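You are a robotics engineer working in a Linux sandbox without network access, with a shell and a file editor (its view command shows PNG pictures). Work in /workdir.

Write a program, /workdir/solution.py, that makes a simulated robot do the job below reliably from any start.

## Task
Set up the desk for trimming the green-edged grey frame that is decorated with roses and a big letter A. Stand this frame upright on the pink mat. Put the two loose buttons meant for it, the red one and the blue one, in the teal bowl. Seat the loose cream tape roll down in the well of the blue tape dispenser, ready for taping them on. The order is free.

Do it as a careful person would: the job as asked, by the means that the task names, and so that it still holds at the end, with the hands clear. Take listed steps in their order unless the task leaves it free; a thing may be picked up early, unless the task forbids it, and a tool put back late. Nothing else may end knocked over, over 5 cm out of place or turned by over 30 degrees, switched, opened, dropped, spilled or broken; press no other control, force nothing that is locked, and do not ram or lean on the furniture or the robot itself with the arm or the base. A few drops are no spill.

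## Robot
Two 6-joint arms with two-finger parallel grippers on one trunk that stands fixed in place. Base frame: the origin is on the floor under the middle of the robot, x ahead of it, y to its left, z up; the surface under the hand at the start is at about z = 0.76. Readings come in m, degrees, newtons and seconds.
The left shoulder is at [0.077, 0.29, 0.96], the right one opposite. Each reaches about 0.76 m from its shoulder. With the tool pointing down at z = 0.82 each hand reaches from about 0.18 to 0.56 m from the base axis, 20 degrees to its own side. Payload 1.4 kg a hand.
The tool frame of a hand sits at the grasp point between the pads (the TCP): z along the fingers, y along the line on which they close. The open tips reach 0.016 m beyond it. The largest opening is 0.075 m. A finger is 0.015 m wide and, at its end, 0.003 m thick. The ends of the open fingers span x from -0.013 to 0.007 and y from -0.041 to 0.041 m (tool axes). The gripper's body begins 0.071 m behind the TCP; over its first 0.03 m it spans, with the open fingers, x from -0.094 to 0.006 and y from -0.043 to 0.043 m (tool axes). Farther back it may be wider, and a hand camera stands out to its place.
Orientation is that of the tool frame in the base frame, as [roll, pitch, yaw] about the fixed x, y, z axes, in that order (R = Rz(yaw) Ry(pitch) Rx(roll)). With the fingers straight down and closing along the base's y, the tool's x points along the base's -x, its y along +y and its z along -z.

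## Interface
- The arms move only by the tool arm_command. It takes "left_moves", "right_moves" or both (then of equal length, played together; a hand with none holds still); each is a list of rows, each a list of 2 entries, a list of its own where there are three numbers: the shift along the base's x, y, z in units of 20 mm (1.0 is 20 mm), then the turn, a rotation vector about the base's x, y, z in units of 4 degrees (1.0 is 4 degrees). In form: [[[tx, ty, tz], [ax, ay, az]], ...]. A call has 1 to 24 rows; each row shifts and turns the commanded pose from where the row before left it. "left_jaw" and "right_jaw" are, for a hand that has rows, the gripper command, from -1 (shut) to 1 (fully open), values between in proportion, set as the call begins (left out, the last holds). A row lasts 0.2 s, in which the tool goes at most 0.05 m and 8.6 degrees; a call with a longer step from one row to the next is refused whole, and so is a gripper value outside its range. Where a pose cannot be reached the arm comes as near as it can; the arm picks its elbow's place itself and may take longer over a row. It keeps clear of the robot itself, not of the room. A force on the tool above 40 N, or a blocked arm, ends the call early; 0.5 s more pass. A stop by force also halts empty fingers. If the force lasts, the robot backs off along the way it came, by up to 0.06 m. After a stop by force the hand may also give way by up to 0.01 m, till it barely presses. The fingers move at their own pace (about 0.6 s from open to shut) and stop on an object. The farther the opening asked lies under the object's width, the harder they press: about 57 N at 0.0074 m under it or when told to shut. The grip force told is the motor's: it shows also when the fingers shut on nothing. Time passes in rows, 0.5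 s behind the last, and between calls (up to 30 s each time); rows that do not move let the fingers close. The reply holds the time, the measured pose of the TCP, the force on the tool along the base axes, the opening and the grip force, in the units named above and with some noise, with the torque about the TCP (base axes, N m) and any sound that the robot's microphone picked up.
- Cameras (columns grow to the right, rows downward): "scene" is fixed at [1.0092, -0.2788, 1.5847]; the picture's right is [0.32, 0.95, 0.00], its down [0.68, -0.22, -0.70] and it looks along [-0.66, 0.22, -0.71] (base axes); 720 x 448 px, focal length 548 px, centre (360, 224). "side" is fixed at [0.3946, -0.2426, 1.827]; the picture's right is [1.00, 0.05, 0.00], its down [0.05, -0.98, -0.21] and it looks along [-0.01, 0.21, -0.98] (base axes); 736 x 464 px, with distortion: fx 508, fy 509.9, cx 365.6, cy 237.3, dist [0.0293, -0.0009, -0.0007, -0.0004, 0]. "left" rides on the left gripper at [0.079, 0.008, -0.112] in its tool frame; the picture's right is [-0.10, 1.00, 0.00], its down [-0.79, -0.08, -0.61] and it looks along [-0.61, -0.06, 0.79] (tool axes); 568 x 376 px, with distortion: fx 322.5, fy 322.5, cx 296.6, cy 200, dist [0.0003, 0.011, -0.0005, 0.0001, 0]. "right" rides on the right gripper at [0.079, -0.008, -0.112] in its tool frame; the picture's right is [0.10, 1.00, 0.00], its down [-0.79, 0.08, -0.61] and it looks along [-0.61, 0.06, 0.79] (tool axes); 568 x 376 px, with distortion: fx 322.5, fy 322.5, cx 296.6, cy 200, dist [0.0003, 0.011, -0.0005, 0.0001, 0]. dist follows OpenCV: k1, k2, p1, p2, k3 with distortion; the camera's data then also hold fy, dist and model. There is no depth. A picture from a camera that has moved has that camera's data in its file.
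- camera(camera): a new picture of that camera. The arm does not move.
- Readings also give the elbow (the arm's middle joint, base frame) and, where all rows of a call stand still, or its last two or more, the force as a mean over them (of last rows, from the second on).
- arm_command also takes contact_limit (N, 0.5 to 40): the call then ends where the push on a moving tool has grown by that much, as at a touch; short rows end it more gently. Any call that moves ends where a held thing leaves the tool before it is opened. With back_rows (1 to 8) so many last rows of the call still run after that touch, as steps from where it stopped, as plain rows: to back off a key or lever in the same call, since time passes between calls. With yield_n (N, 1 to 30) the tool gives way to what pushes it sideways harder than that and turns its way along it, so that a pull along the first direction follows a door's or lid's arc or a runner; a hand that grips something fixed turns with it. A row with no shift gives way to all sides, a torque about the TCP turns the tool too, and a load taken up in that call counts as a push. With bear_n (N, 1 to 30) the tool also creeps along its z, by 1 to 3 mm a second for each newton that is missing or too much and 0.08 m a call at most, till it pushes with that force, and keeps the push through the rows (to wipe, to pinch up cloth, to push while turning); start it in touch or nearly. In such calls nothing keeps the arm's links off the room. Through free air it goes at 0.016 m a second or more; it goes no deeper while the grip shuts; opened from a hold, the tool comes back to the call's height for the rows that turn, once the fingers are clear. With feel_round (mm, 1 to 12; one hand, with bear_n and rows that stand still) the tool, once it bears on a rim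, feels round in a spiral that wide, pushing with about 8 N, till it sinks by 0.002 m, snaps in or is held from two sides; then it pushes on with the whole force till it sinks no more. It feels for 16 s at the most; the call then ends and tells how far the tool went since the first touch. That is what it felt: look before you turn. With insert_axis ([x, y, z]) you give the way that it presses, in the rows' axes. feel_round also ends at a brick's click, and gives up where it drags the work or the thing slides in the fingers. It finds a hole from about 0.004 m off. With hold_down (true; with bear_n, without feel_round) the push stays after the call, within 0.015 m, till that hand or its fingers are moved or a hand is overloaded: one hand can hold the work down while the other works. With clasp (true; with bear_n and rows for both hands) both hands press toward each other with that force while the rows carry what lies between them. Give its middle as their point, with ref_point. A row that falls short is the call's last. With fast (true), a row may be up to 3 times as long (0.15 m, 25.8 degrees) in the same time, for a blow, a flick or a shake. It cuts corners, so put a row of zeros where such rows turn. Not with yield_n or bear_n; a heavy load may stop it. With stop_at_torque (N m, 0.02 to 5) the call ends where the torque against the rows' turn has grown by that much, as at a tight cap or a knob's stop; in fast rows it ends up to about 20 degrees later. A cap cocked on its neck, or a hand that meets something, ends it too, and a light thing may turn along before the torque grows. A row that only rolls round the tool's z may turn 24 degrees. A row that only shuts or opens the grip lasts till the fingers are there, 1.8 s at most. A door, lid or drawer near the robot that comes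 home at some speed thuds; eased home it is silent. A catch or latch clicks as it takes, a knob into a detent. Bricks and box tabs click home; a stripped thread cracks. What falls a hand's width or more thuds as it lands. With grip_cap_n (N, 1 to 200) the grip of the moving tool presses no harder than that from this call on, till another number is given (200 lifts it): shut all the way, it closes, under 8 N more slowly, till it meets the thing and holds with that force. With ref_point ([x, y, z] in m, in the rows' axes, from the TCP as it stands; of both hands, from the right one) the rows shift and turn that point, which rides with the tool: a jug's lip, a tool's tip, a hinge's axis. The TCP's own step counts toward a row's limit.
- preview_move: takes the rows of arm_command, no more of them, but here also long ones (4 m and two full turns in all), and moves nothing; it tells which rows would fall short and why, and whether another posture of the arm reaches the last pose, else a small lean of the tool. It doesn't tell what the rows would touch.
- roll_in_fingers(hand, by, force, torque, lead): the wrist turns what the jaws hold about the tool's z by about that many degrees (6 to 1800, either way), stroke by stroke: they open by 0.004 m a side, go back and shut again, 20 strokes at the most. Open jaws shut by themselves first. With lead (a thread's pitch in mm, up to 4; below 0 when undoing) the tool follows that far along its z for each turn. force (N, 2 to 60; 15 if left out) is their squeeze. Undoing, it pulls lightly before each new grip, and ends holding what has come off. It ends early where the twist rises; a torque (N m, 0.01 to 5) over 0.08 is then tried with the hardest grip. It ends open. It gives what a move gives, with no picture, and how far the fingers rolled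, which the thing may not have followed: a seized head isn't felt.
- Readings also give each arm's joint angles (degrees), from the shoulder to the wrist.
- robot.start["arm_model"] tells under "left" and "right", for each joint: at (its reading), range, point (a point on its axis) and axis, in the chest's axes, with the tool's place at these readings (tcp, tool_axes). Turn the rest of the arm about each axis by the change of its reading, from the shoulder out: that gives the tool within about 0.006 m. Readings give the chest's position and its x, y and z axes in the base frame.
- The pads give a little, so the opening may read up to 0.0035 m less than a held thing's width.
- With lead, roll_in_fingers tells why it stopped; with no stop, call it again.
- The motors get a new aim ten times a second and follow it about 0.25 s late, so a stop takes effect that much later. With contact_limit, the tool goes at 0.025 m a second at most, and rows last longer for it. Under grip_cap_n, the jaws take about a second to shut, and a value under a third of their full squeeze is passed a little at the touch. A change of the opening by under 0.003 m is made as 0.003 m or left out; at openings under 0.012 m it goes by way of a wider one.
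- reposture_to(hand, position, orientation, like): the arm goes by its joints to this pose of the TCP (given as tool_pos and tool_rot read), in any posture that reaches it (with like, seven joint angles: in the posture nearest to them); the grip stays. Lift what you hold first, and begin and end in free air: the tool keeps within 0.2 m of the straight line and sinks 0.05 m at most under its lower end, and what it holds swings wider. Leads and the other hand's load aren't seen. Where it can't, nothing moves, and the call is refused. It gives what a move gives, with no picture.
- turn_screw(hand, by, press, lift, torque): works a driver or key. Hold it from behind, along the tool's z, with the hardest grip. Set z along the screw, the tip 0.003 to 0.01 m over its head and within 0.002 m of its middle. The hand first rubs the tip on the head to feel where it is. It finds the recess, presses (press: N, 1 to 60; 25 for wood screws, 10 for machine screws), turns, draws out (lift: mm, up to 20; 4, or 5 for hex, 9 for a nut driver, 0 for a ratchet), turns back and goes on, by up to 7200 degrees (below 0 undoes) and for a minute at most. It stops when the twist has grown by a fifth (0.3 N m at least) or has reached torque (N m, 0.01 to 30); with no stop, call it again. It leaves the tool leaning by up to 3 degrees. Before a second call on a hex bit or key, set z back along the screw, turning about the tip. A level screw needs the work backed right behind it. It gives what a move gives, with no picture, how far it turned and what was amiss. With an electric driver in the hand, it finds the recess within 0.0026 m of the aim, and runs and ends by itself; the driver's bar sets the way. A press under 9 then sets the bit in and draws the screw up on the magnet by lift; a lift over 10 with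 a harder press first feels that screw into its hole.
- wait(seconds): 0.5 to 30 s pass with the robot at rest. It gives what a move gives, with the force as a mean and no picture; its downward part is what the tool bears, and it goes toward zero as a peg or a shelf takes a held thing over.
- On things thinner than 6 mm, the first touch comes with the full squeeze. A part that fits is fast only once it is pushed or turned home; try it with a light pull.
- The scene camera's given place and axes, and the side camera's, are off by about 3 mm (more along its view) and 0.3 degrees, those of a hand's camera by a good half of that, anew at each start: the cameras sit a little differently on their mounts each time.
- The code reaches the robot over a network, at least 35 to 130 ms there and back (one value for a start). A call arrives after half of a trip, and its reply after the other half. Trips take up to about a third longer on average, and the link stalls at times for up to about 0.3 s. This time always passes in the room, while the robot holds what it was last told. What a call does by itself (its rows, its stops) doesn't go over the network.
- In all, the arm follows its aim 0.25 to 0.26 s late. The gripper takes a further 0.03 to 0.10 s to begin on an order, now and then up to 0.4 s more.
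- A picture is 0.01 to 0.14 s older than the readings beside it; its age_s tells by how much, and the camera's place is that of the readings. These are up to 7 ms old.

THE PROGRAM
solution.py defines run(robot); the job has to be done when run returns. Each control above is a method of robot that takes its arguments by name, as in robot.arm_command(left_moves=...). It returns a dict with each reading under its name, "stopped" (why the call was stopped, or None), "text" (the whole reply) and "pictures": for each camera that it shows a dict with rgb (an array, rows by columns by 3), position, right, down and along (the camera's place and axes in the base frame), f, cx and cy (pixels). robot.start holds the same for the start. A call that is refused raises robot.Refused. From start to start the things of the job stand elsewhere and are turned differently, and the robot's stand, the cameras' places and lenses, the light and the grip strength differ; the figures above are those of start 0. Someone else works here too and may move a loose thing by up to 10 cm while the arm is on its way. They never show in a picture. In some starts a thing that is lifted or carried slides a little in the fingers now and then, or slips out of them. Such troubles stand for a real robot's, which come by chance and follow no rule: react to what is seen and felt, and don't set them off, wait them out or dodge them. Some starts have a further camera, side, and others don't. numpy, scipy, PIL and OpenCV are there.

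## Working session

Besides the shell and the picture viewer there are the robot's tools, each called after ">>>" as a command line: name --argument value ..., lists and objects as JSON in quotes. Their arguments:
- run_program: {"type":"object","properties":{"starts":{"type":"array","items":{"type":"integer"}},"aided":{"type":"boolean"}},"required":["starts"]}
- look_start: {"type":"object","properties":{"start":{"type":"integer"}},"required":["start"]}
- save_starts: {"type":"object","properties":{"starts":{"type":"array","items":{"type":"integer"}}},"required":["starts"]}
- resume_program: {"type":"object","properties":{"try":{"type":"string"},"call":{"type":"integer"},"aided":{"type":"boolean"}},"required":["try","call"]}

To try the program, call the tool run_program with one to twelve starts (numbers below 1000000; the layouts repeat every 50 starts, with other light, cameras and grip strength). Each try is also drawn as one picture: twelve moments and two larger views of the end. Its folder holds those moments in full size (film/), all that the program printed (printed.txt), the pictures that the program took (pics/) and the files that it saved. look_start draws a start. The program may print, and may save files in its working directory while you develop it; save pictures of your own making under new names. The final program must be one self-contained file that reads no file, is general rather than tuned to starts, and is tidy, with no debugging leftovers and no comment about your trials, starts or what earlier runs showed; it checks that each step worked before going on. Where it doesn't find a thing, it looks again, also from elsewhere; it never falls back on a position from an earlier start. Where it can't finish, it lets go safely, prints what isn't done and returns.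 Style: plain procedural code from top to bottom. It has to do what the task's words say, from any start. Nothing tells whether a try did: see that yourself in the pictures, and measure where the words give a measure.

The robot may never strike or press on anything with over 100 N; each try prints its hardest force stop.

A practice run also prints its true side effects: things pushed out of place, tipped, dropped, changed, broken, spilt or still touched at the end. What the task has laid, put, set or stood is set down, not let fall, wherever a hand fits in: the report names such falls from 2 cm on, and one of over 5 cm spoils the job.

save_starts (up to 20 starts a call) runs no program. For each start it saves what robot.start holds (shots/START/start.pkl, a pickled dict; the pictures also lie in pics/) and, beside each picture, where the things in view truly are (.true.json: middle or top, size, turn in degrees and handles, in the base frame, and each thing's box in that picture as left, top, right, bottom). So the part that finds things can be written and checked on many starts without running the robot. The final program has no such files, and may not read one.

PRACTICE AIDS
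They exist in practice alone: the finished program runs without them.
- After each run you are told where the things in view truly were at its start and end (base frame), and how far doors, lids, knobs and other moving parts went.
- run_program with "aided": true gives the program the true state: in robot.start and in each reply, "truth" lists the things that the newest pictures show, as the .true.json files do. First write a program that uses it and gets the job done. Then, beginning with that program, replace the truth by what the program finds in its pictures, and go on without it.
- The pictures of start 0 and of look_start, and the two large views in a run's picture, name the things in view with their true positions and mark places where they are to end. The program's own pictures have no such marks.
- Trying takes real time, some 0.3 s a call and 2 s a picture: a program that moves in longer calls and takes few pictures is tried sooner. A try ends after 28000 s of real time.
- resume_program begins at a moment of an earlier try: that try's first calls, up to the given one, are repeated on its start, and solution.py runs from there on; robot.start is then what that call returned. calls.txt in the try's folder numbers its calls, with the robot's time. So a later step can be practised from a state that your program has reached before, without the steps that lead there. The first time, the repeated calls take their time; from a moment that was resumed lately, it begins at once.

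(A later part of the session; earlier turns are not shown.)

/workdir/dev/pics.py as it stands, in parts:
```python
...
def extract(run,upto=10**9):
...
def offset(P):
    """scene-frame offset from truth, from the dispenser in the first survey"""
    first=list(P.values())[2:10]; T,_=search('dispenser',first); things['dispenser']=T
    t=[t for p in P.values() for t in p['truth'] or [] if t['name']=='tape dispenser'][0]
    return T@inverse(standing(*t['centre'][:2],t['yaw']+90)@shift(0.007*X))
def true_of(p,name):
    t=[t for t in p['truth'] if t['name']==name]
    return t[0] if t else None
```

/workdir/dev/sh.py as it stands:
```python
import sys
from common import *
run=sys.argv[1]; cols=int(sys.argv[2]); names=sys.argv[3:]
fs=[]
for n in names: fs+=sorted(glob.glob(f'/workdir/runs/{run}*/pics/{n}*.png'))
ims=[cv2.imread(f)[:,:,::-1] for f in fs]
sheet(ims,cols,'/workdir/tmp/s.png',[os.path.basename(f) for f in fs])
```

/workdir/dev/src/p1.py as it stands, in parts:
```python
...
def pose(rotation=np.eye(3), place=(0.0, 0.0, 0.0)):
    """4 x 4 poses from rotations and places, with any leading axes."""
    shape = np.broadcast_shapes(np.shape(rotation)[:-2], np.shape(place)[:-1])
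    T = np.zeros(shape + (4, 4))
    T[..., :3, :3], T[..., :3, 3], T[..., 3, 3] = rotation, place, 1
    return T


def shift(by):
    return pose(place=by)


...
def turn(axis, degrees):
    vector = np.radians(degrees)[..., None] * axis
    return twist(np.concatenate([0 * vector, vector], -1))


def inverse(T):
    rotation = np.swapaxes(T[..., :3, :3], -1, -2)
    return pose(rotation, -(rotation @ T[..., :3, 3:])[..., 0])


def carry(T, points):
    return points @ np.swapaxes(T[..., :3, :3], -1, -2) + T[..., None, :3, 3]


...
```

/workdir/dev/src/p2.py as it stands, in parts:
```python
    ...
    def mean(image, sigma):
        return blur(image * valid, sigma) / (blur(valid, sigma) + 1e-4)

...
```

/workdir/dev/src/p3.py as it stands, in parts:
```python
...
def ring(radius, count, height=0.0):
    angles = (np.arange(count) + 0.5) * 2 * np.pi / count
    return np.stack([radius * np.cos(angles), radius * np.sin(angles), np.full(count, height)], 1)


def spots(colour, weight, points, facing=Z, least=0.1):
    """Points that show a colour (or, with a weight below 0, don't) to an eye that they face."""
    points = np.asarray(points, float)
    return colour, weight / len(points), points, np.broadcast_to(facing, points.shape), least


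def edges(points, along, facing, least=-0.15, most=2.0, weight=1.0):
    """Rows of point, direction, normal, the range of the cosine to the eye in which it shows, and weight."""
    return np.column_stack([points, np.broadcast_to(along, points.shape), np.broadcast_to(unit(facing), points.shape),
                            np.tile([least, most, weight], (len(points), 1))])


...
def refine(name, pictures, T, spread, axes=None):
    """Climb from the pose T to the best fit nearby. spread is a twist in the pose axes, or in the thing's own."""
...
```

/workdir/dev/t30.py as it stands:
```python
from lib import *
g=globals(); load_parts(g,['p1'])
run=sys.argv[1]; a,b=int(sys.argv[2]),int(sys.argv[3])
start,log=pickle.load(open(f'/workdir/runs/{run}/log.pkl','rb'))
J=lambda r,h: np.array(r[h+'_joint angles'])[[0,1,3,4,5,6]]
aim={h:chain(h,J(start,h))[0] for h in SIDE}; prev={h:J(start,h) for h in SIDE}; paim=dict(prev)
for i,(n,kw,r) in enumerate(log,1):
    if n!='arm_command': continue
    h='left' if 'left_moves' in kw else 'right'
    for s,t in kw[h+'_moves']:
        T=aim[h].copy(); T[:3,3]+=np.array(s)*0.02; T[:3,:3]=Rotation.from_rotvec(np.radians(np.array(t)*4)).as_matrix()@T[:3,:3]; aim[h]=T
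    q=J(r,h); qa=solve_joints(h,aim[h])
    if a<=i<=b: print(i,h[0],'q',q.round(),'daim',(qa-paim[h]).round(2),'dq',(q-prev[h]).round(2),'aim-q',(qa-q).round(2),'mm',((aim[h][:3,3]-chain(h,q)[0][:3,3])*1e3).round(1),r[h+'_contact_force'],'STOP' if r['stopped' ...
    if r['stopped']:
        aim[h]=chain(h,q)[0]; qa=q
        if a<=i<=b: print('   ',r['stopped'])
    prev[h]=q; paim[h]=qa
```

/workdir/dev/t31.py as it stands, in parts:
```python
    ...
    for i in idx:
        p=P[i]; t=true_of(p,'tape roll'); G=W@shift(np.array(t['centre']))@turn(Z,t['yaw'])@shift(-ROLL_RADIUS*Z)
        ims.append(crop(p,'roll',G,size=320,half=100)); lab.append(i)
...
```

View /workdir/tmp/s.png

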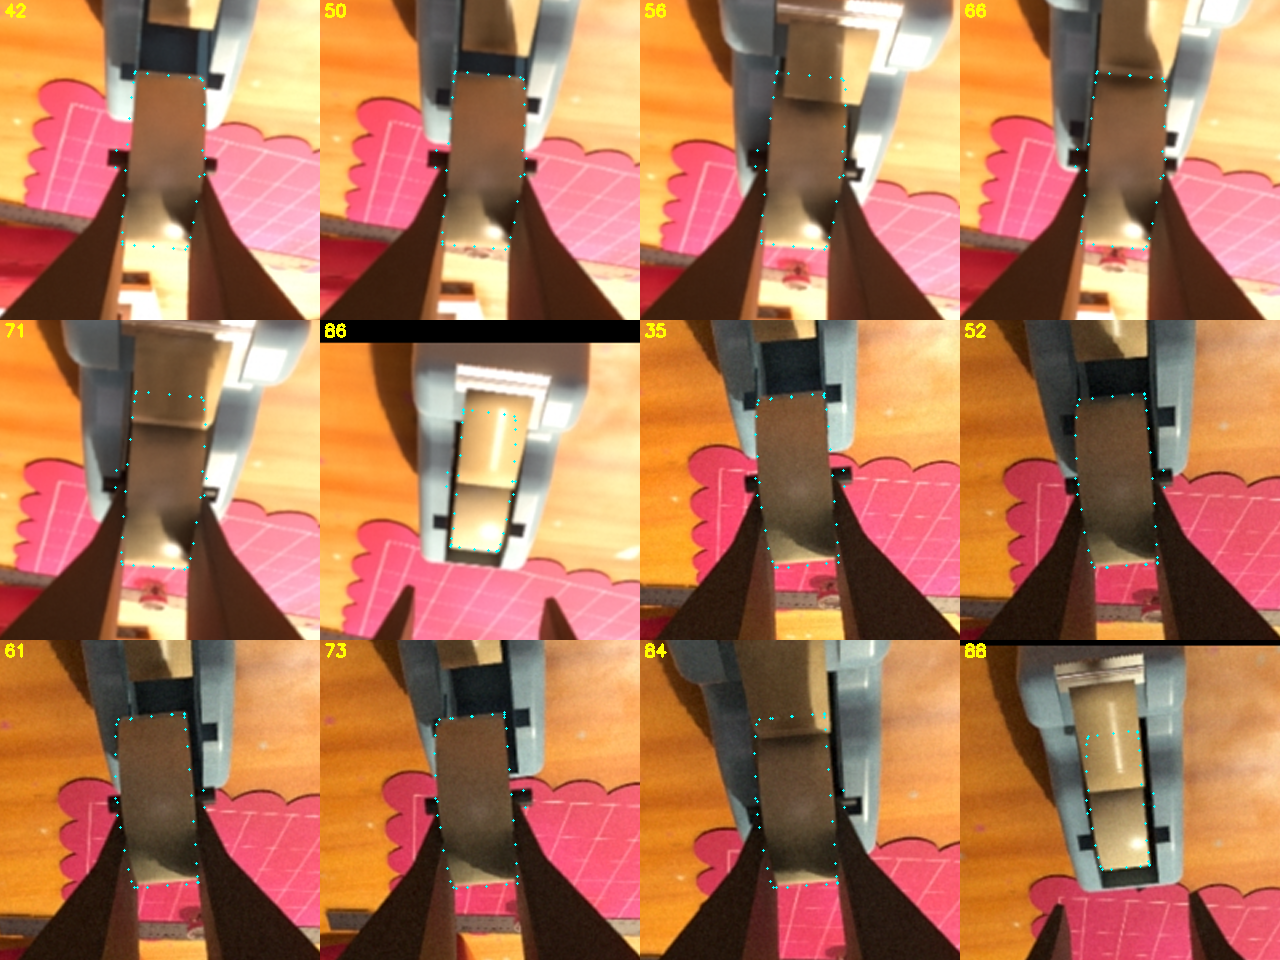

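```bash
cd /workdir/runs; for r in 009_start4 009_start2; do echo == $r; grep -B5 -A3 'took .* button' $r/say.txt | grep -v 'pic#\|refit\|^--' | sed -e 's/stopped in row/STOP/; s/ (.*//; s/right_jaw/jaw/; s/left_jaw/jaw/; s/.grip_cap_n.: 200, //' | cut -c1-120; done | head -120
```

```text
== 009_start4
  #130 t=217.3 r n=7 {'contact_limit': 7} [0.3619, 0.1818, 0.7819] F [-4.2, -10.7, 1.3] gap 0.04 0.1 STOP 2
  #131 t=219.8 r n=8 {'contact_limit': 11} [0.3653, 0.1814, 0.7779] F [1.4, 4.0, 0.5] gap 0.04 0.0 STOP 8
  #132 t=221.0 r n=2 {'jaw': -1.0} [0.366, 0.1817, 0.7786] F [0.4, 1.0, 0.9] gap 0.0 40.6  
took red button right
setback
  #133 t=222.1 r n=2 {'jaw': 0.06666666666666665} [0.3657, 0.181, 0.7785] F [-3.0, -5.7, 0.3] gap 0.04 0.0  
  #134 t=224.7 r n=10  [0.3428, 0.1771, 0.8212] F [1.1, 1.2, -2.2] gap 0.04 0.0  
  #161 t=299.6 r n=1  [0.3541, -0.0904, 0.7836] F [-0.3, 0.5, 1.1] gap 0.04 0.1  
  #163 t=301.9 r n=7 {'contact_limit': 7} [0.354, -0.0912, 0.7746] F [1.2, 1.3, 6.3] gap 0.04 0.1  
  #164 t=303.1 r n=2 {'jaw': -1.0} [0.3531, -0.0925, 0.7743] F [0.2, 1.1, 5.4] gap 0.0202 51.7  
took blue button right
  #165 t=305.4 r n=9  [0.3519, -0.0939, 0.822] F [2.6, 1.2, -2.2] gap 0.0202 52.4  
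  #166 t=311.1 r n=24  [0.4558, -0.2363, 0.8479] F [-6.0, -0.8, -0.5] gap 0.0202 52.5  
  #167 t=313.3 r n=7  [0.4812, -0.2708, 0.8397] F [0.9, 1.2, 0.2] gap 0.0202 52.2  
  #188 t=346.1 l n=4  [0.3878, 0.1815, 0.7857] F [-2.5, 2.0, 1.3] gap 0.0403 0.0  
  #189 t=348.5 l n=8 {'contact_limit': 7} [0.3855, 0.1826, 0.7776] F [1.1, 0.4, 0.2] gap 0.0403 0.1 STOP 8
  #190 t=349.6 l n=2 {'jaw': -1.0} [0.3854, 0.1824, 0.7775] F [-1.9, 1.1, 0.5] gap 0.0202 51.8  
took red button left
  #191 t=351.8 l n=8  [0.3861, 0.1834, 0.8256] F [-0.1, -0.6, -2.2] gap 0.0202 51.7  
  #192 t=354.0 l n=8  [0.3753, 0.0686, 0.8282] F [-2.1, 2.8, 0.0] gap 0.0202 52.6  
  #193 t=354.7 l n=1  [0.3753, 0.0685, 0.8282] F [-3.2, 3.1, 0.0] gap 0.0202 51.5  
  #209 t=377.1 l n=1  [0.3756, 0.0716, 0.7829] F [0.1, 0.8, 2.4] gap 0.0403 0.0  
  #211 t=379.3 l n=7 {'contact_limit': 7} [0.3759, 0.071, 0.776] F [-0.1, 1.5, 5.1] gap 0.0403 0.1  
  #212 t=380.5 l n=2 {'jaw': -1.0} [0.3758, 0.0706, 0.7759] F [-0.1, 1.4, 5.5] gap 0.0205 52.3  
took red button left
  #213 t=382.8 l n=9  [0.3743, 0.0703, 0.8225] F [0.9, -0.1, -2.2] gap 0.0205 51.8  
  #214 t=386.8 l n=17  [0.3746, 0.0723, 0.8238] F [-2.0, 2.5, -1.9] gap 0.0205 52.5  
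  #215 t=387.6 l n=1  [0.3747, 0.0721, 0.8239] F [-0.1, 0.0, -2.9] gap 0.0205 52.0  
  #233 t=410.9 l n=4  [0.3776, 0.0674, 0.7859] F [-3.7, 2.7, 0.0] gap 0.0403 0.0  
  #234 t=412.3 l n=4  [0.3768, 0.0684, 0.7833] F [0.2, 0.2, 1.8] gap 0.0403 0.1  
  #235 t=414.1 l n=7 {'contact_limit': 7} [0.3748, 0.0693, 0.7763] F [-1.2, 0.7, -0.4] gap 0.0403 0.0 STOP 6
  #236 t=415.2 l n=2 {'jaw': -1.0} [0.374, 0.0697, 0.777] F [-1.7, 1.2, 0.9] gap 0.0202 51.7  
took red button left
  #237 t=417.4 l n=8  [0.3726, 0.0727, 0.8244] F [-0.1, -0.9, -1.8] gap 0.0202 52.1  
  #238 t=419.9 l n=10  [0.3726, 0.0724, 0.8277] F [-0.7, 2.0, 0.6] gap 0.0202 51.4  
  #239 t=420.7 l n=1  [0.3726, 0.0724, 0.8277] F [-0.9, 0.6, 0.5] gap 0.0202 52.3  
  #258 t=446.5 l n=5  [0.3711, 0.0644, 0.7863] F [-2.1, 3.0, 0.9] gap 0.0403 0.1  
  #259 t=448.0 l n=5  [0.3664, 0.0689, 0.7818] F [2.2, -2.0, -2.1] gap 0.0403 0.0  
  #260 t=449.4 l n=4  [0.3684, 0.0678, 0.7865] F [0.5, 0.0, -2.0] gap 0.0403 0.0  
  #261 t=451.9 l n=10 {'contact_limit': 7} [0.3683, 0.0663, 0.7808] F [0.1, -0.4, 0.8] gap 0.0403 0.0 STOP 10
  #262 t=453.1 l n=2 {'jaw': -1.0} [0.3683, 0.0663, 0.7808] F [0.0, 0.4, 0.4] gap 0.0202 52.2  
took red button left
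  #263 t=454.6 l n=8  [0.3688, 0.0674, 0.7918] F [1.0, -0.2, -0.1] gap 0.0 38.1 STOP 3
setback
  #264 t=455.9 l n=2 {'jaw': 0.06666666666666665} [0.3686, 0.0672, 0.7918] F [0.9, 0.0, -1.3] gap 0.04 0.0  
  #295 t=535.6 r n=6 {'contact_limit': 7} [0.3839, 0.067, 0.7839] F [-1.4, -2.6, -0.3] gap 0.04 0.2 STOP 2
  #296 t=537.2 r n=8 {'contact_limit': 11} [0.3843, 0.0666, 0.7794] F [2.4, 2.8, 0.5] gap 0.04 0.1 STOP 5
  #297 t=538.4 r n=2 {'jaw': -1.0} [0.3845, 0.0678, 0.7794] F [2.5, 2.0, 0.4] gap 0.0 39.5  
took red button right
setback
  #298 t=539.5 r n=2 {'jaw': 0.06666666666666665} [0.3847, 0.0675, 0.7794] F [0.8, 0.4, -0.5] gap 0.04 0.0  
  #299 t=542.1 r n=10  [0.3756, 0.0631, 0.8339] F [4.1, 4.5, 0.3] gap 0.04 0.0  
  #328 t=616.5 r n=4  [0.387, 0.066, 0.7829] F [2.5, 3.1, 0.4] gap 0.04 0.1  
  #329 t=617.6 r n=7 {'contact_limit': 7} [0.3868, 0.0657, 0.7824] F [-2.7, -2.3, -0.3] gap 0.04 0.1 STOP 3
  #330 t=619.8 r n=8 {'contact_limit': 11} [0.3873, 0.0652, 0.7758] F [-3.7, -3.5, 3.0] gap 0.04 0.1  
  #331 t=621.0 r n=2 {'jaw': -1.0} [0.3883, 0.0657, 0.7759] F [-2.3, -1.4, 3.1] gap 0.0202 52.2  
took red button right
  #332 t=623.3 r n=9  [0.3886, 0.0649, 0.8224] F [-1.1, 0.3, -2.1] gap 0.0202 52.3  
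  #333 t=627.8 r n=18  [0.4827, -0.2706, 0.8412] F [5.6, 1.3, -0.6] gap 0.0202 52.1  
  #334 t=628.6 r n=1  [0.4826, -0.2706, 0.8412] F [4.5, 1.3, -0.6] gap 0.0202 52.4  
== 009_start2
  #131 t=215.1 r n=4  [0.3273, 0.1784, 0.7888] F [-1.3, -1.2, -2.0] gap 0.04 0.0  
  #132 t=216.5 r n=4  [0.3277, 0.1792, 0.7871] F [1.0, 1.8, -1.1] gap 0.04 0.2  
  #133 t=217.7 r n=9 {'contact_limit': 7} [0.3268, 0.1799, 0.7865] F [0.8, 0.2, 0.0] gap 0.04 0.1 STOP 3
  #134 t=219.9 r n=8 {'contact_limit': 11} [0.3278, 0.1813, 0.7827] F [-0.5, -0.3, -0.1] gap 0.04 0.0 STOP 8
  #135 t=221.3 r n=2 {'jaw': -1.0} [0.3282, 0.1818, 0.7842] F [0.1, 0.1, 1.0] gap 0.0 45.4  
took red button right
setback
  #136 t=222.6 r n=2 {'jaw': 0.06666666666666665} [0.328, 0.1815, 0.7838] F [-2.1, -1.9, 1.5] gap 0.04 0.1  
  #137 t=225.0 r n=9  [0.3185, 0.1588, 0.8298] F [2.3, 6.4, 0.5] gap 0.04 0.1  
  #165 t=302.2 l n=1  [0.3388, 0.2116, 0.778] F [1.1, 0.5, 2.5] gap 0.04 0.1  
  #167 t=304.3 l n=7 {'contact_limit': 7} [0.3382, 0.2134, 0.7712] F [-0.9, -0.8, -0.2] gap 0.0403 0.5 STOP 6
  #168 t=305.5 l n=2 {'jaw': -1.0} [0.3381, 0.2132, 0.7713] F [-0.2, -0.7, -0.5] gap 0.0211 58.8  
took red button left
  #169 t=307.7 l n=8  [0.3363, 0.214, 0.8212] F [-0.1, -0.5, -2.8] gap 0.0211 59.3  
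  #170 t=312.4 l n=19  [0.3475, -0.1776, 0.8343] F [-4.8, 8.5, -0.6] gap 0.0211 59.3  
  #171 t=314.0 l n=5  [0.3475, -0.1777, 0.8344] F [-3.8, 7.3, -1.0] gap 0.0211 58.9  
  #187 t=334.1 l n=1  [0.346, 0.0451, 0.7783] F [0.4, -0.4, 1.4] gap 0.04 0.0  
  #189 t=336.5 l n=7 {'contact_limit': 7} [0.3461, 0.0454, 0.771] F [-0.8, -0.3, 5.6] gap 0.04 0.4  
  #190 t=337.7 l n=2 {'jaw': -1.0} [0.346, 0.045, 0.7709] F [0.7, 0.0, 6.1] gap 0.0208 59.2  
took blue button left
  #191 t=340.1 l n=9  [0.3447, 0.0462, 0.819] F [0.5, 0.3, -2.1] gap 0.0208 58.7  
  #192 t=343.6 l n=13  [0.3445, -0.1781, 0.8333] F [-3.4, 7.6, 0.4] gap 0.0208 59.5  
  #193 t=345.3 l n=5  [0.3445, -0.1782, 0.8333] F [-3.7, 6.4, -0.4] gap 0.0208 59.4  
```

```bash
cd /workdir/dev; python3 t30.py 009_start2 33 50 | grep -v '^   ' | cut -c1-220; grep -A14 'took frame' ../runs/009_start2/say.txt ../runs/009_start4/say.txt -h | cut -c1-140; python3 sh.py 009_start2 3 05[0-9]_left 06[0-9]_left
```

```text
33 l q [ 38.  51.  54.  63. 100.  40.] daim [  6.63  14.18 -26.59   7.69  15.38  53.88] dq [  6.5  12.6 -26.8   7.9  15.3  53.8] aim-q [ 0.21  0.75 -0.56  0.05  0.4   0.27] mm [ 0.5 -1.4 -3.6] [-4.5, 4.2, -0.6] 
34 l q [ 38.  51.  54.  63. 100.  40.] daim [0. 0. 0. 0. 0. 0.] dq [0. 0. 0. 0. 0. 0.] aim-q [ 0.21  0.75 -0.56  0.05  0.4   0.27] mm [ 0.5 -1.4 -3.6] [-5.2, 4.1, -1.0] 
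36 l q [ 37.  51.  56.  61. 100.  40.] daim [-0.47  0.13  2.34 -2.52 -1.05  0.05] dq [-0.2  0.3  1.5 -2.  -0.4  0.2] aim-q [-0.06  0.59  0.29 -0.47 -0.25  0.12] mm [-0.4 -0.1 -6.1] [0.7, -1.3, 1.4] 
37 l q [ 37.  51.  56.  61. 100.  39.] daim [ 0.33 -0.67  0.04  0.56  0.2  -0.6 ] dq [ 0.1 -0.1  0.1  0.3  0.  -0.4] aim-q [ 0.17  0.01  0.23 -0.21 -0.05 -0.08] mm [-1.1 -1.1 -1.1] [-1.4, 1.5, -0.7] 
38 l q [ 37.  51.  56.  61. 100.  40.] daim [-0.07 -0.27 -0.22 -0.58  0.2   0.7 ] dq [ 0.   0.   0.1 -0.5  0.1  0.5] aim-q [ 0.09 -0.26 -0.09 -0.29  0.05  0.12] mm [ 1.2 -1.9  2.7] [4.4, -3.7, 0.3] 
39 l q [ 37.  51.  56.  62. 100.  39.] daim [-0.07 -0.27 -0.62  1.   -0.2  -0.91] dq [ 0.   0.  -0.3  0.9  0.  -0.5] aim-q [ 0.02 -0.54 -0.41 -0.19 -0.15 -0.29] mm [ 2.4 -2.4  6.5] [1.4, -0.5, -0.7] 
40 l q [37. 51. 56. 61. 99. 40.] daim [-0.07 -0.25  0.58 -1.22 -0.2   0.91] dq [ 0.  -0.1  0.1 -0.8 -0.2  0.3] aim-q [-0.05 -0.69  0.06 -0.61 -0.15  0.32] mm [ 2.7 -2.3  5.7] [-1.2, 0.1, -1.4] 
41 l q [37. 51. 57. 60. 99. 40.] daim [-0.    1.85  4.42 -4.65  0.62 -0.13] dq [-0.1 -0.2  1.  -1.  -0.1 -0.1] aim-q [ 0.05  1.36  3.48 -4.26  0.57  0.28] mm [  0.    1.4 -26.3] [4.3, -3.2, 0.4] STOP
42 l q [37. 51. 57. 60. 99. 40.] daim [ 0. -0.  0.  0.  0.  0.] dq [ 0.1  0.   0.  -0.1  0.1  0.3] aim-q [-0.1 -0.   0.   0.1 -0.1 -0.3] mm [-0.   0.9 -0. ] [4.0, -3.3, 0.6] 
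44 l q [ 37.  51.  59.  56. 100.  39.] daim [ 0.14  2.    2.88 -3.43  0.74 -1.13] dq [-0.1 -0.1  2.5 -4.   1.  -0.9] aim-q [ 0.14  2.1   0.38  0.67 -0.36 -0.53] mm [ -8.4   4.  -19.5] [1.0, -0.9, 3.3] 
45 l q [ 37.  51.  59.  56. 101.  39.] daim [ 0.25  1.55 -0.11  1.56 -1.31  0.4 ] dq [ 0.1  0.4 -0.3 -0.2  0.2  0. ] aim-q [ 0.29  3.26  0.58  2.43 -1.87 -0.13] mm [-20.8   6.  -30.1] [1.0, 0.5, 6.7] 
46 l q [ 37.  52.  59.  55. 100.  39.] daim [ 0.03  1.15  0.37  1.1  -0.81  0.4 ] dq [-0.3  0.6 -0.3 -0.3 -0.1  0.3] aim-q [ 0.62  3.81  1.25  3.82 -2.59 -0.03] mm [-32.6   8.6 -37.3] [-1.8, 4.1, 7.8] 
47 l q [ 37.  52.  59.  56. 100.  39.] daim [ 0.33  0.55  0.58  1.4  -0.71 -0.8 ] dq [0.  0.  0.  0.2 0.  0. ] aim-q [ 0.96  4.37  1.83  5.02 -3.3  -0.82] mm [-43.1  11.4 -43.3] [3.8, 0.1, 9.7] 
48 l q [ 37.  51.  59.  55. 101.  39.] daim [ 0.34  1.12  2.34 -1.78 -0.71 -0.19] dq [-0.1 -0.6  0.7 -1.   0.5  0. ] aim-q [ 1.4   6.08  3.48  4.24 -4.51 -1.02] mm [-55.6  12.1 -63.7] [-2.6, 2.5, 0.2] STOP
49 l q [ 37.  52.  58.  56. 100.  39.] daim [ 0.45  2.95  0.79  0.73 -1.62 -0.73] dq [ 0.   0.8 -1.   1.5 -0.5  0. ] aim-q [ 0.45  2.15  1.79 -0.77 -1.12 -0.73] mm [-12.5   0.9 -26. ] [2.4, -2.0, -0.3] STOP
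50 l q [ 37.  52.  57.  57. 100.  39.] daim [ 0.88  0.8   4.26 -2.46 -1.    0.08] dq [-0.1  0.4 -0.9  0.8 -0.2 -0.2] aim-q [ 0.98  0.4   5.16 -3.26 -0.8   0.28] mm [-16.4  -1.3 -26.4] [-0.6, 0.3, -0.4] STOP
took frame left
  #104 t=173.4 l n=7  [0.3244, 0.3372, 0.9015] F [0.2, 1.1, -4.4] gap 0.0211 58.9  
  #105 t=178.3 l n=19  [0.6035, 0.1101, 0.8886] F [-5.6, 1.9, -2.0] gap 0.0211 59.3  
  #106 t=179.2 l n=1  [0.6035, 0.11, 0.8886] F [-4.4, 1.9, -1.3] gap 0.0211 58.6  
  pic#107 l  q=0.58 a=575 chi=5 [-0.7 -0.9 -2.1  0.4  0.3  0.3]
regauge frame [627.7  39.6 838.5] yaw 80 err [ 1.7 -8.4  2.5] -1.2 [1.31] [-1.4  3.8 -1.6  5.5 -0.  16.2]
  #110 t=181.8 l n=6  [0.6127, 0.1066, 0.8834] F [-6.3, 1.6, -0.1] gap 0.0211 59.2  
  #111 t=183.4 l n=5  [0.6156, 0.1044, 0.8818] F [0.0, 0.0, 0.7] gap 0.0211 59.0  
  #112 t=185.0 l n=5  [0.6164, 0.1013, 0.8829] F [5.6, -0.9, -1.4] gap 0.0211 59.8  
  #113 t=186.5 l n=10 {'contact_limit': 7} [0.6147, 0.1024, 0.8792] F [-0.6, -0.7, 0.1] gap 0.0211 58.5 stopped in row 5 (left hand): the fo
  #114 t=187.7 l n=2 {'left_jaw': 0.5466666666666669} [0.6148, 0.1027, 0.8793] F [-0.4, 0.9, -0.8] gap 0.058 0.0  
  #115 t=190.1 l n=9  [0.5826, 0.107, 0.9223] F [5.2, -0.6, -1.0] gap 0.058 0.0  
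  #116 t=190.9 l n=1  [0.5826, 0.1069, 0.9222] F [4.7, -1.3, -0.1] gap 0.058 0.0  
  pic#117 l  q=0.71 a=906 chi=0 [ 0.3 -0.7  0.  -0.   0.   0.1]
refit frame [638.5  27.7 831. ] yaw 80 err [ 2.5 -7.3  0. ] -0.8 [1.34 1.33] False
--
took frame left
  #104 t=174.8 l n=6  [0.3939, 0.339, 0.904] F [0.5, -0.4, -4.2] gap 0.0115 52.0  
  #105 t=180.3 l n=22  [0.6267, 0.0175, 0.9021] F [-1.0, 1.9, -1.6] gap 0.0115 52.6  
  #106 t=181.1 l n=1  [0.6266, 0.0175, 0.9019] F [-3.6, 1.9, -1.5] gap 0.0115 52.3  
  pic#107 l  q=0.40 a=358 chi=14 [ 0.8  0.4 -6.2  0.9  0.1  0.1]
regauge frame [658.5 -11.8 836.1] yaw -1 err [-6.5  7.2 -0.9] 1.4 [1.53] [-2.1  0.2 -2.5  1.9 18.4 -1.4]
  #110 t=183.3 l n=5  [0.6282, 0.0147, 0.8955] F [5.5, -1.3, 0.0] gap 0.0115 52.1  
  #111 t=184.8 l n=5  [0.6304, 0.0126, 0.9017] F [-5.1, 1.5, -2.7] gap 0.0115 51.9  
  #112 t=186.2 l n=4  [0.6303, 0.0127, 0.8999] F [3.6, -1.3, -0.2] gap 0.0115 51.7  
  #113 t=187.9 l n=9 {'contact_limit': 7} [0.6284, 0.0152, 0.8933] F [0.0, -0.7, -0.5] gap 0.0119 51.8 stopped in row 6 (left hand): the for
  #114 t=189.3 l n=2 {'left_jaw': 0.5466666666666669} [0.6298, 0.0147, 0.8942] F [0.6, -0.1, -0.4] gap 0.0583 0.0  
  #115 t=191.7 l n=9  [0.5922, 0.0388, 0.9234] F [4.5, -2.4, -0.1] gap 0.0583 0.0  
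  #116 t=192.4 l n=1  [0.5922, 0.0388, 0.9234] F [4.7, -2.4, -0.9] gap 0.0583 0.1  
  pic#117 l  q=0.47 a=360 chi=11 [ 0.5 -4.4 -1.   0.5  0.3  0. ]
refit frame [662.7 -17.3 831. ] yaw -0 err [-5.3  6.7  0. ] 0.9 [1.58 1.58] False
```

```bash
cd /workdir/dev; cat > t32.py <<'E'
from pics import *
m=dict(MODELS['roll']); c=ROLL_RADIUS*Z
out=ring(1,24)[:,[2,0,1]]; half=ROLL_WIDTH/2; around=np.cross(X,out)
fine=ring(1,72)[:,[2,0,1]]
def make(wsil,wax,dark):
    lines=[edges(c+ROLL_RADIUS*fine+x*X,X,fine,-0.044,0.044,wsil) for x in (-0.007,-0.0035,0,0.0035,0.007)]
    for side in (-X,X):
        lines.append(edges(c+ROLL_RADIUS*out+half*side,around,out+side))
        lines+= [edges(c+0.0025*out+x*side,X,out,-0.13,0.13,wax) for x in (0.012,0.015)]
        lines.append(edges(c+0.0025*out[::3]+0.0165*side,around[::3],out[::3]+side,weight=wax*0.4))
    return dict(m,spots=[spots('dark',dark,[c+x*X for x in (-0.015,-0.013,0.013,0.015)],Z,-2)],edges=np.vstack(lines))
for k,a in {'a':(1,1,1),'b':(2,2,1),'c':(3,1,1)}.items(): MODELS[k]=make(*a)
for run in ('009_start4','009_start2'):
    P=extract(run); W=offset(P)
    W=shift({'009_start4':[-0.005,0.0055,0],'009_start2':[0.003,-0.0078,0]}[run])
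    for i,p in P.items():
        if p['camera'] in SIDE and 0.016<p['gap']<0.0195:
            t=true_of(p,'tape roll')
            if t['centre'][2]<0.84: continue
            G=W@shift(np.array(t['centre']))@turn(Z,t['yaw'])@shift(-ROLL_RADIUS*Z); T=p['tool']
            G=pose(np.stack([T[:3,1],T[:3,0],-T[:3,2]],1),carry(G,c[None])[0])@shift(-c)
            print(run,i,end=' ')
            for n in ('roll','a','b','c'):
                es=[];ss=[]
                for k in range(5):
                    F,s=refine(n,[p],T@shift(rng.normal(size=3)*[0.003,0.001,0.003])@inverse(T)@G,[0.003,0.0015,0.003,0.015,0,0.015],T)
                    es.append(carry(F,c[None])[0]-carry(G,c[None])[0]); ss.append(s)
                print(n,(np.mean(es,0)*1e3).round(1),(np.linalg.norm(np.std(es,0))*1e3).round(1),np.round(np.mean(ss),2),end=' | ')
            print()
E
time python3 t32.py
```

```text
009_start4 42 roll [ 2.1  0.2 -2.9] 2.0 1.26 | a [ 2.4  0.3 -3.6] 2.1 1.28 | b [ 2.6  0.2 -3.6] 1.2 1.26 | c [ 3.   0.2 -3.8] 1.8 1.42 | 
009_start4 50 roll [ 1.1 -0.2 -1.5] 2.2 1.15 | a [ 1.4  0.3 -2.9] 1.6 1.1 | b [ 1.6  0.5 -2.9] 2.6 1.15 | c [ 3.3  0.1 -3.7] 2.0 1.33 | 
009_start4 59 roll [ 2.2 -0.  -1.9] 1.6 1.3 | a [ 2.7 -0.3 -3. ] 1.2 1.33 | b [ 3.7 -0.3 -3.6] 1.1 1.27 | c [ 2.8 -0.4 -2.8] 2.2 1.47 | 
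009_start4 74 roll [ 2.4 -0.1 -2.9] 0.7 1.28 | a [ 2.2 -0.  -3.5] 2.4 1.2 | b [ 1.9 -0.1 -3. ] 1.2 1.25 | c [ 3.   0.  -3.7] 1.6 1.45 | 
009_start2 35 roll [ 0.1  0.  -1.5] 1.0 1.3 | a [-0.6  0.6 -1.1] 0.4 1.7 | b [-0.1  0.7 -1.5] 0.5 1.7 | c [ 1.1  0.2 -0.6] 3.2 1.62 | 
009_start2 43 roll [-0.1  0.7 -1. ] 0.6 1.16 | a [ 0.3  1.2 -1.5] 0.4 1.62 | b [ 0.2  1.3 -1.4] 0.4 1.64 | c [-0.1  1.3 -1.1] 0.6 1.93 | 
009_start2 55 roll [ 0.2 -0.  -1.2] 0.7 1.2 | a [-0.2  0.3 -0.9] 0.8 1.67 | b [-0.   0.3 -1.1] 0.5 1.76 | c [ 0.1  0.3 -1.1] 0.2 2.04 | 
009_start2 61 roll [-0.2  1.4 -1. ] 0.4 1.15 | a [-0.2  1.6 -1.1] 0.4 1.68 | b [ 0.1  1.6 -1.4] 0.7 1.66 | c [0.8 1.5 0.6] 4.1 1.56 | 
009_start2 73 roll [ 0.6  0.2 -1.2] 0.4 1.16 | a [ 1.   0.6 -1.6] 0.5 1.69 | b [ 0.8  0.6 -1.5] 0.9 1.71 | c [ 0.7  0.7 -1.3] 0.4 1.94 | 
009_start2 79 roll [ 0.8  0.2 -1.6] 0.3 1.1 | a [ 1.   0.7 -1.9] 0.7 1.61 | b [ 0.6  0.7 -1.5] 0.5 1.66 | c [ 0.7  0.8 -1.5] 1.1 1.89 | 
real	0m14.093s
user	0m12.568s
sys	0m0.543s
```

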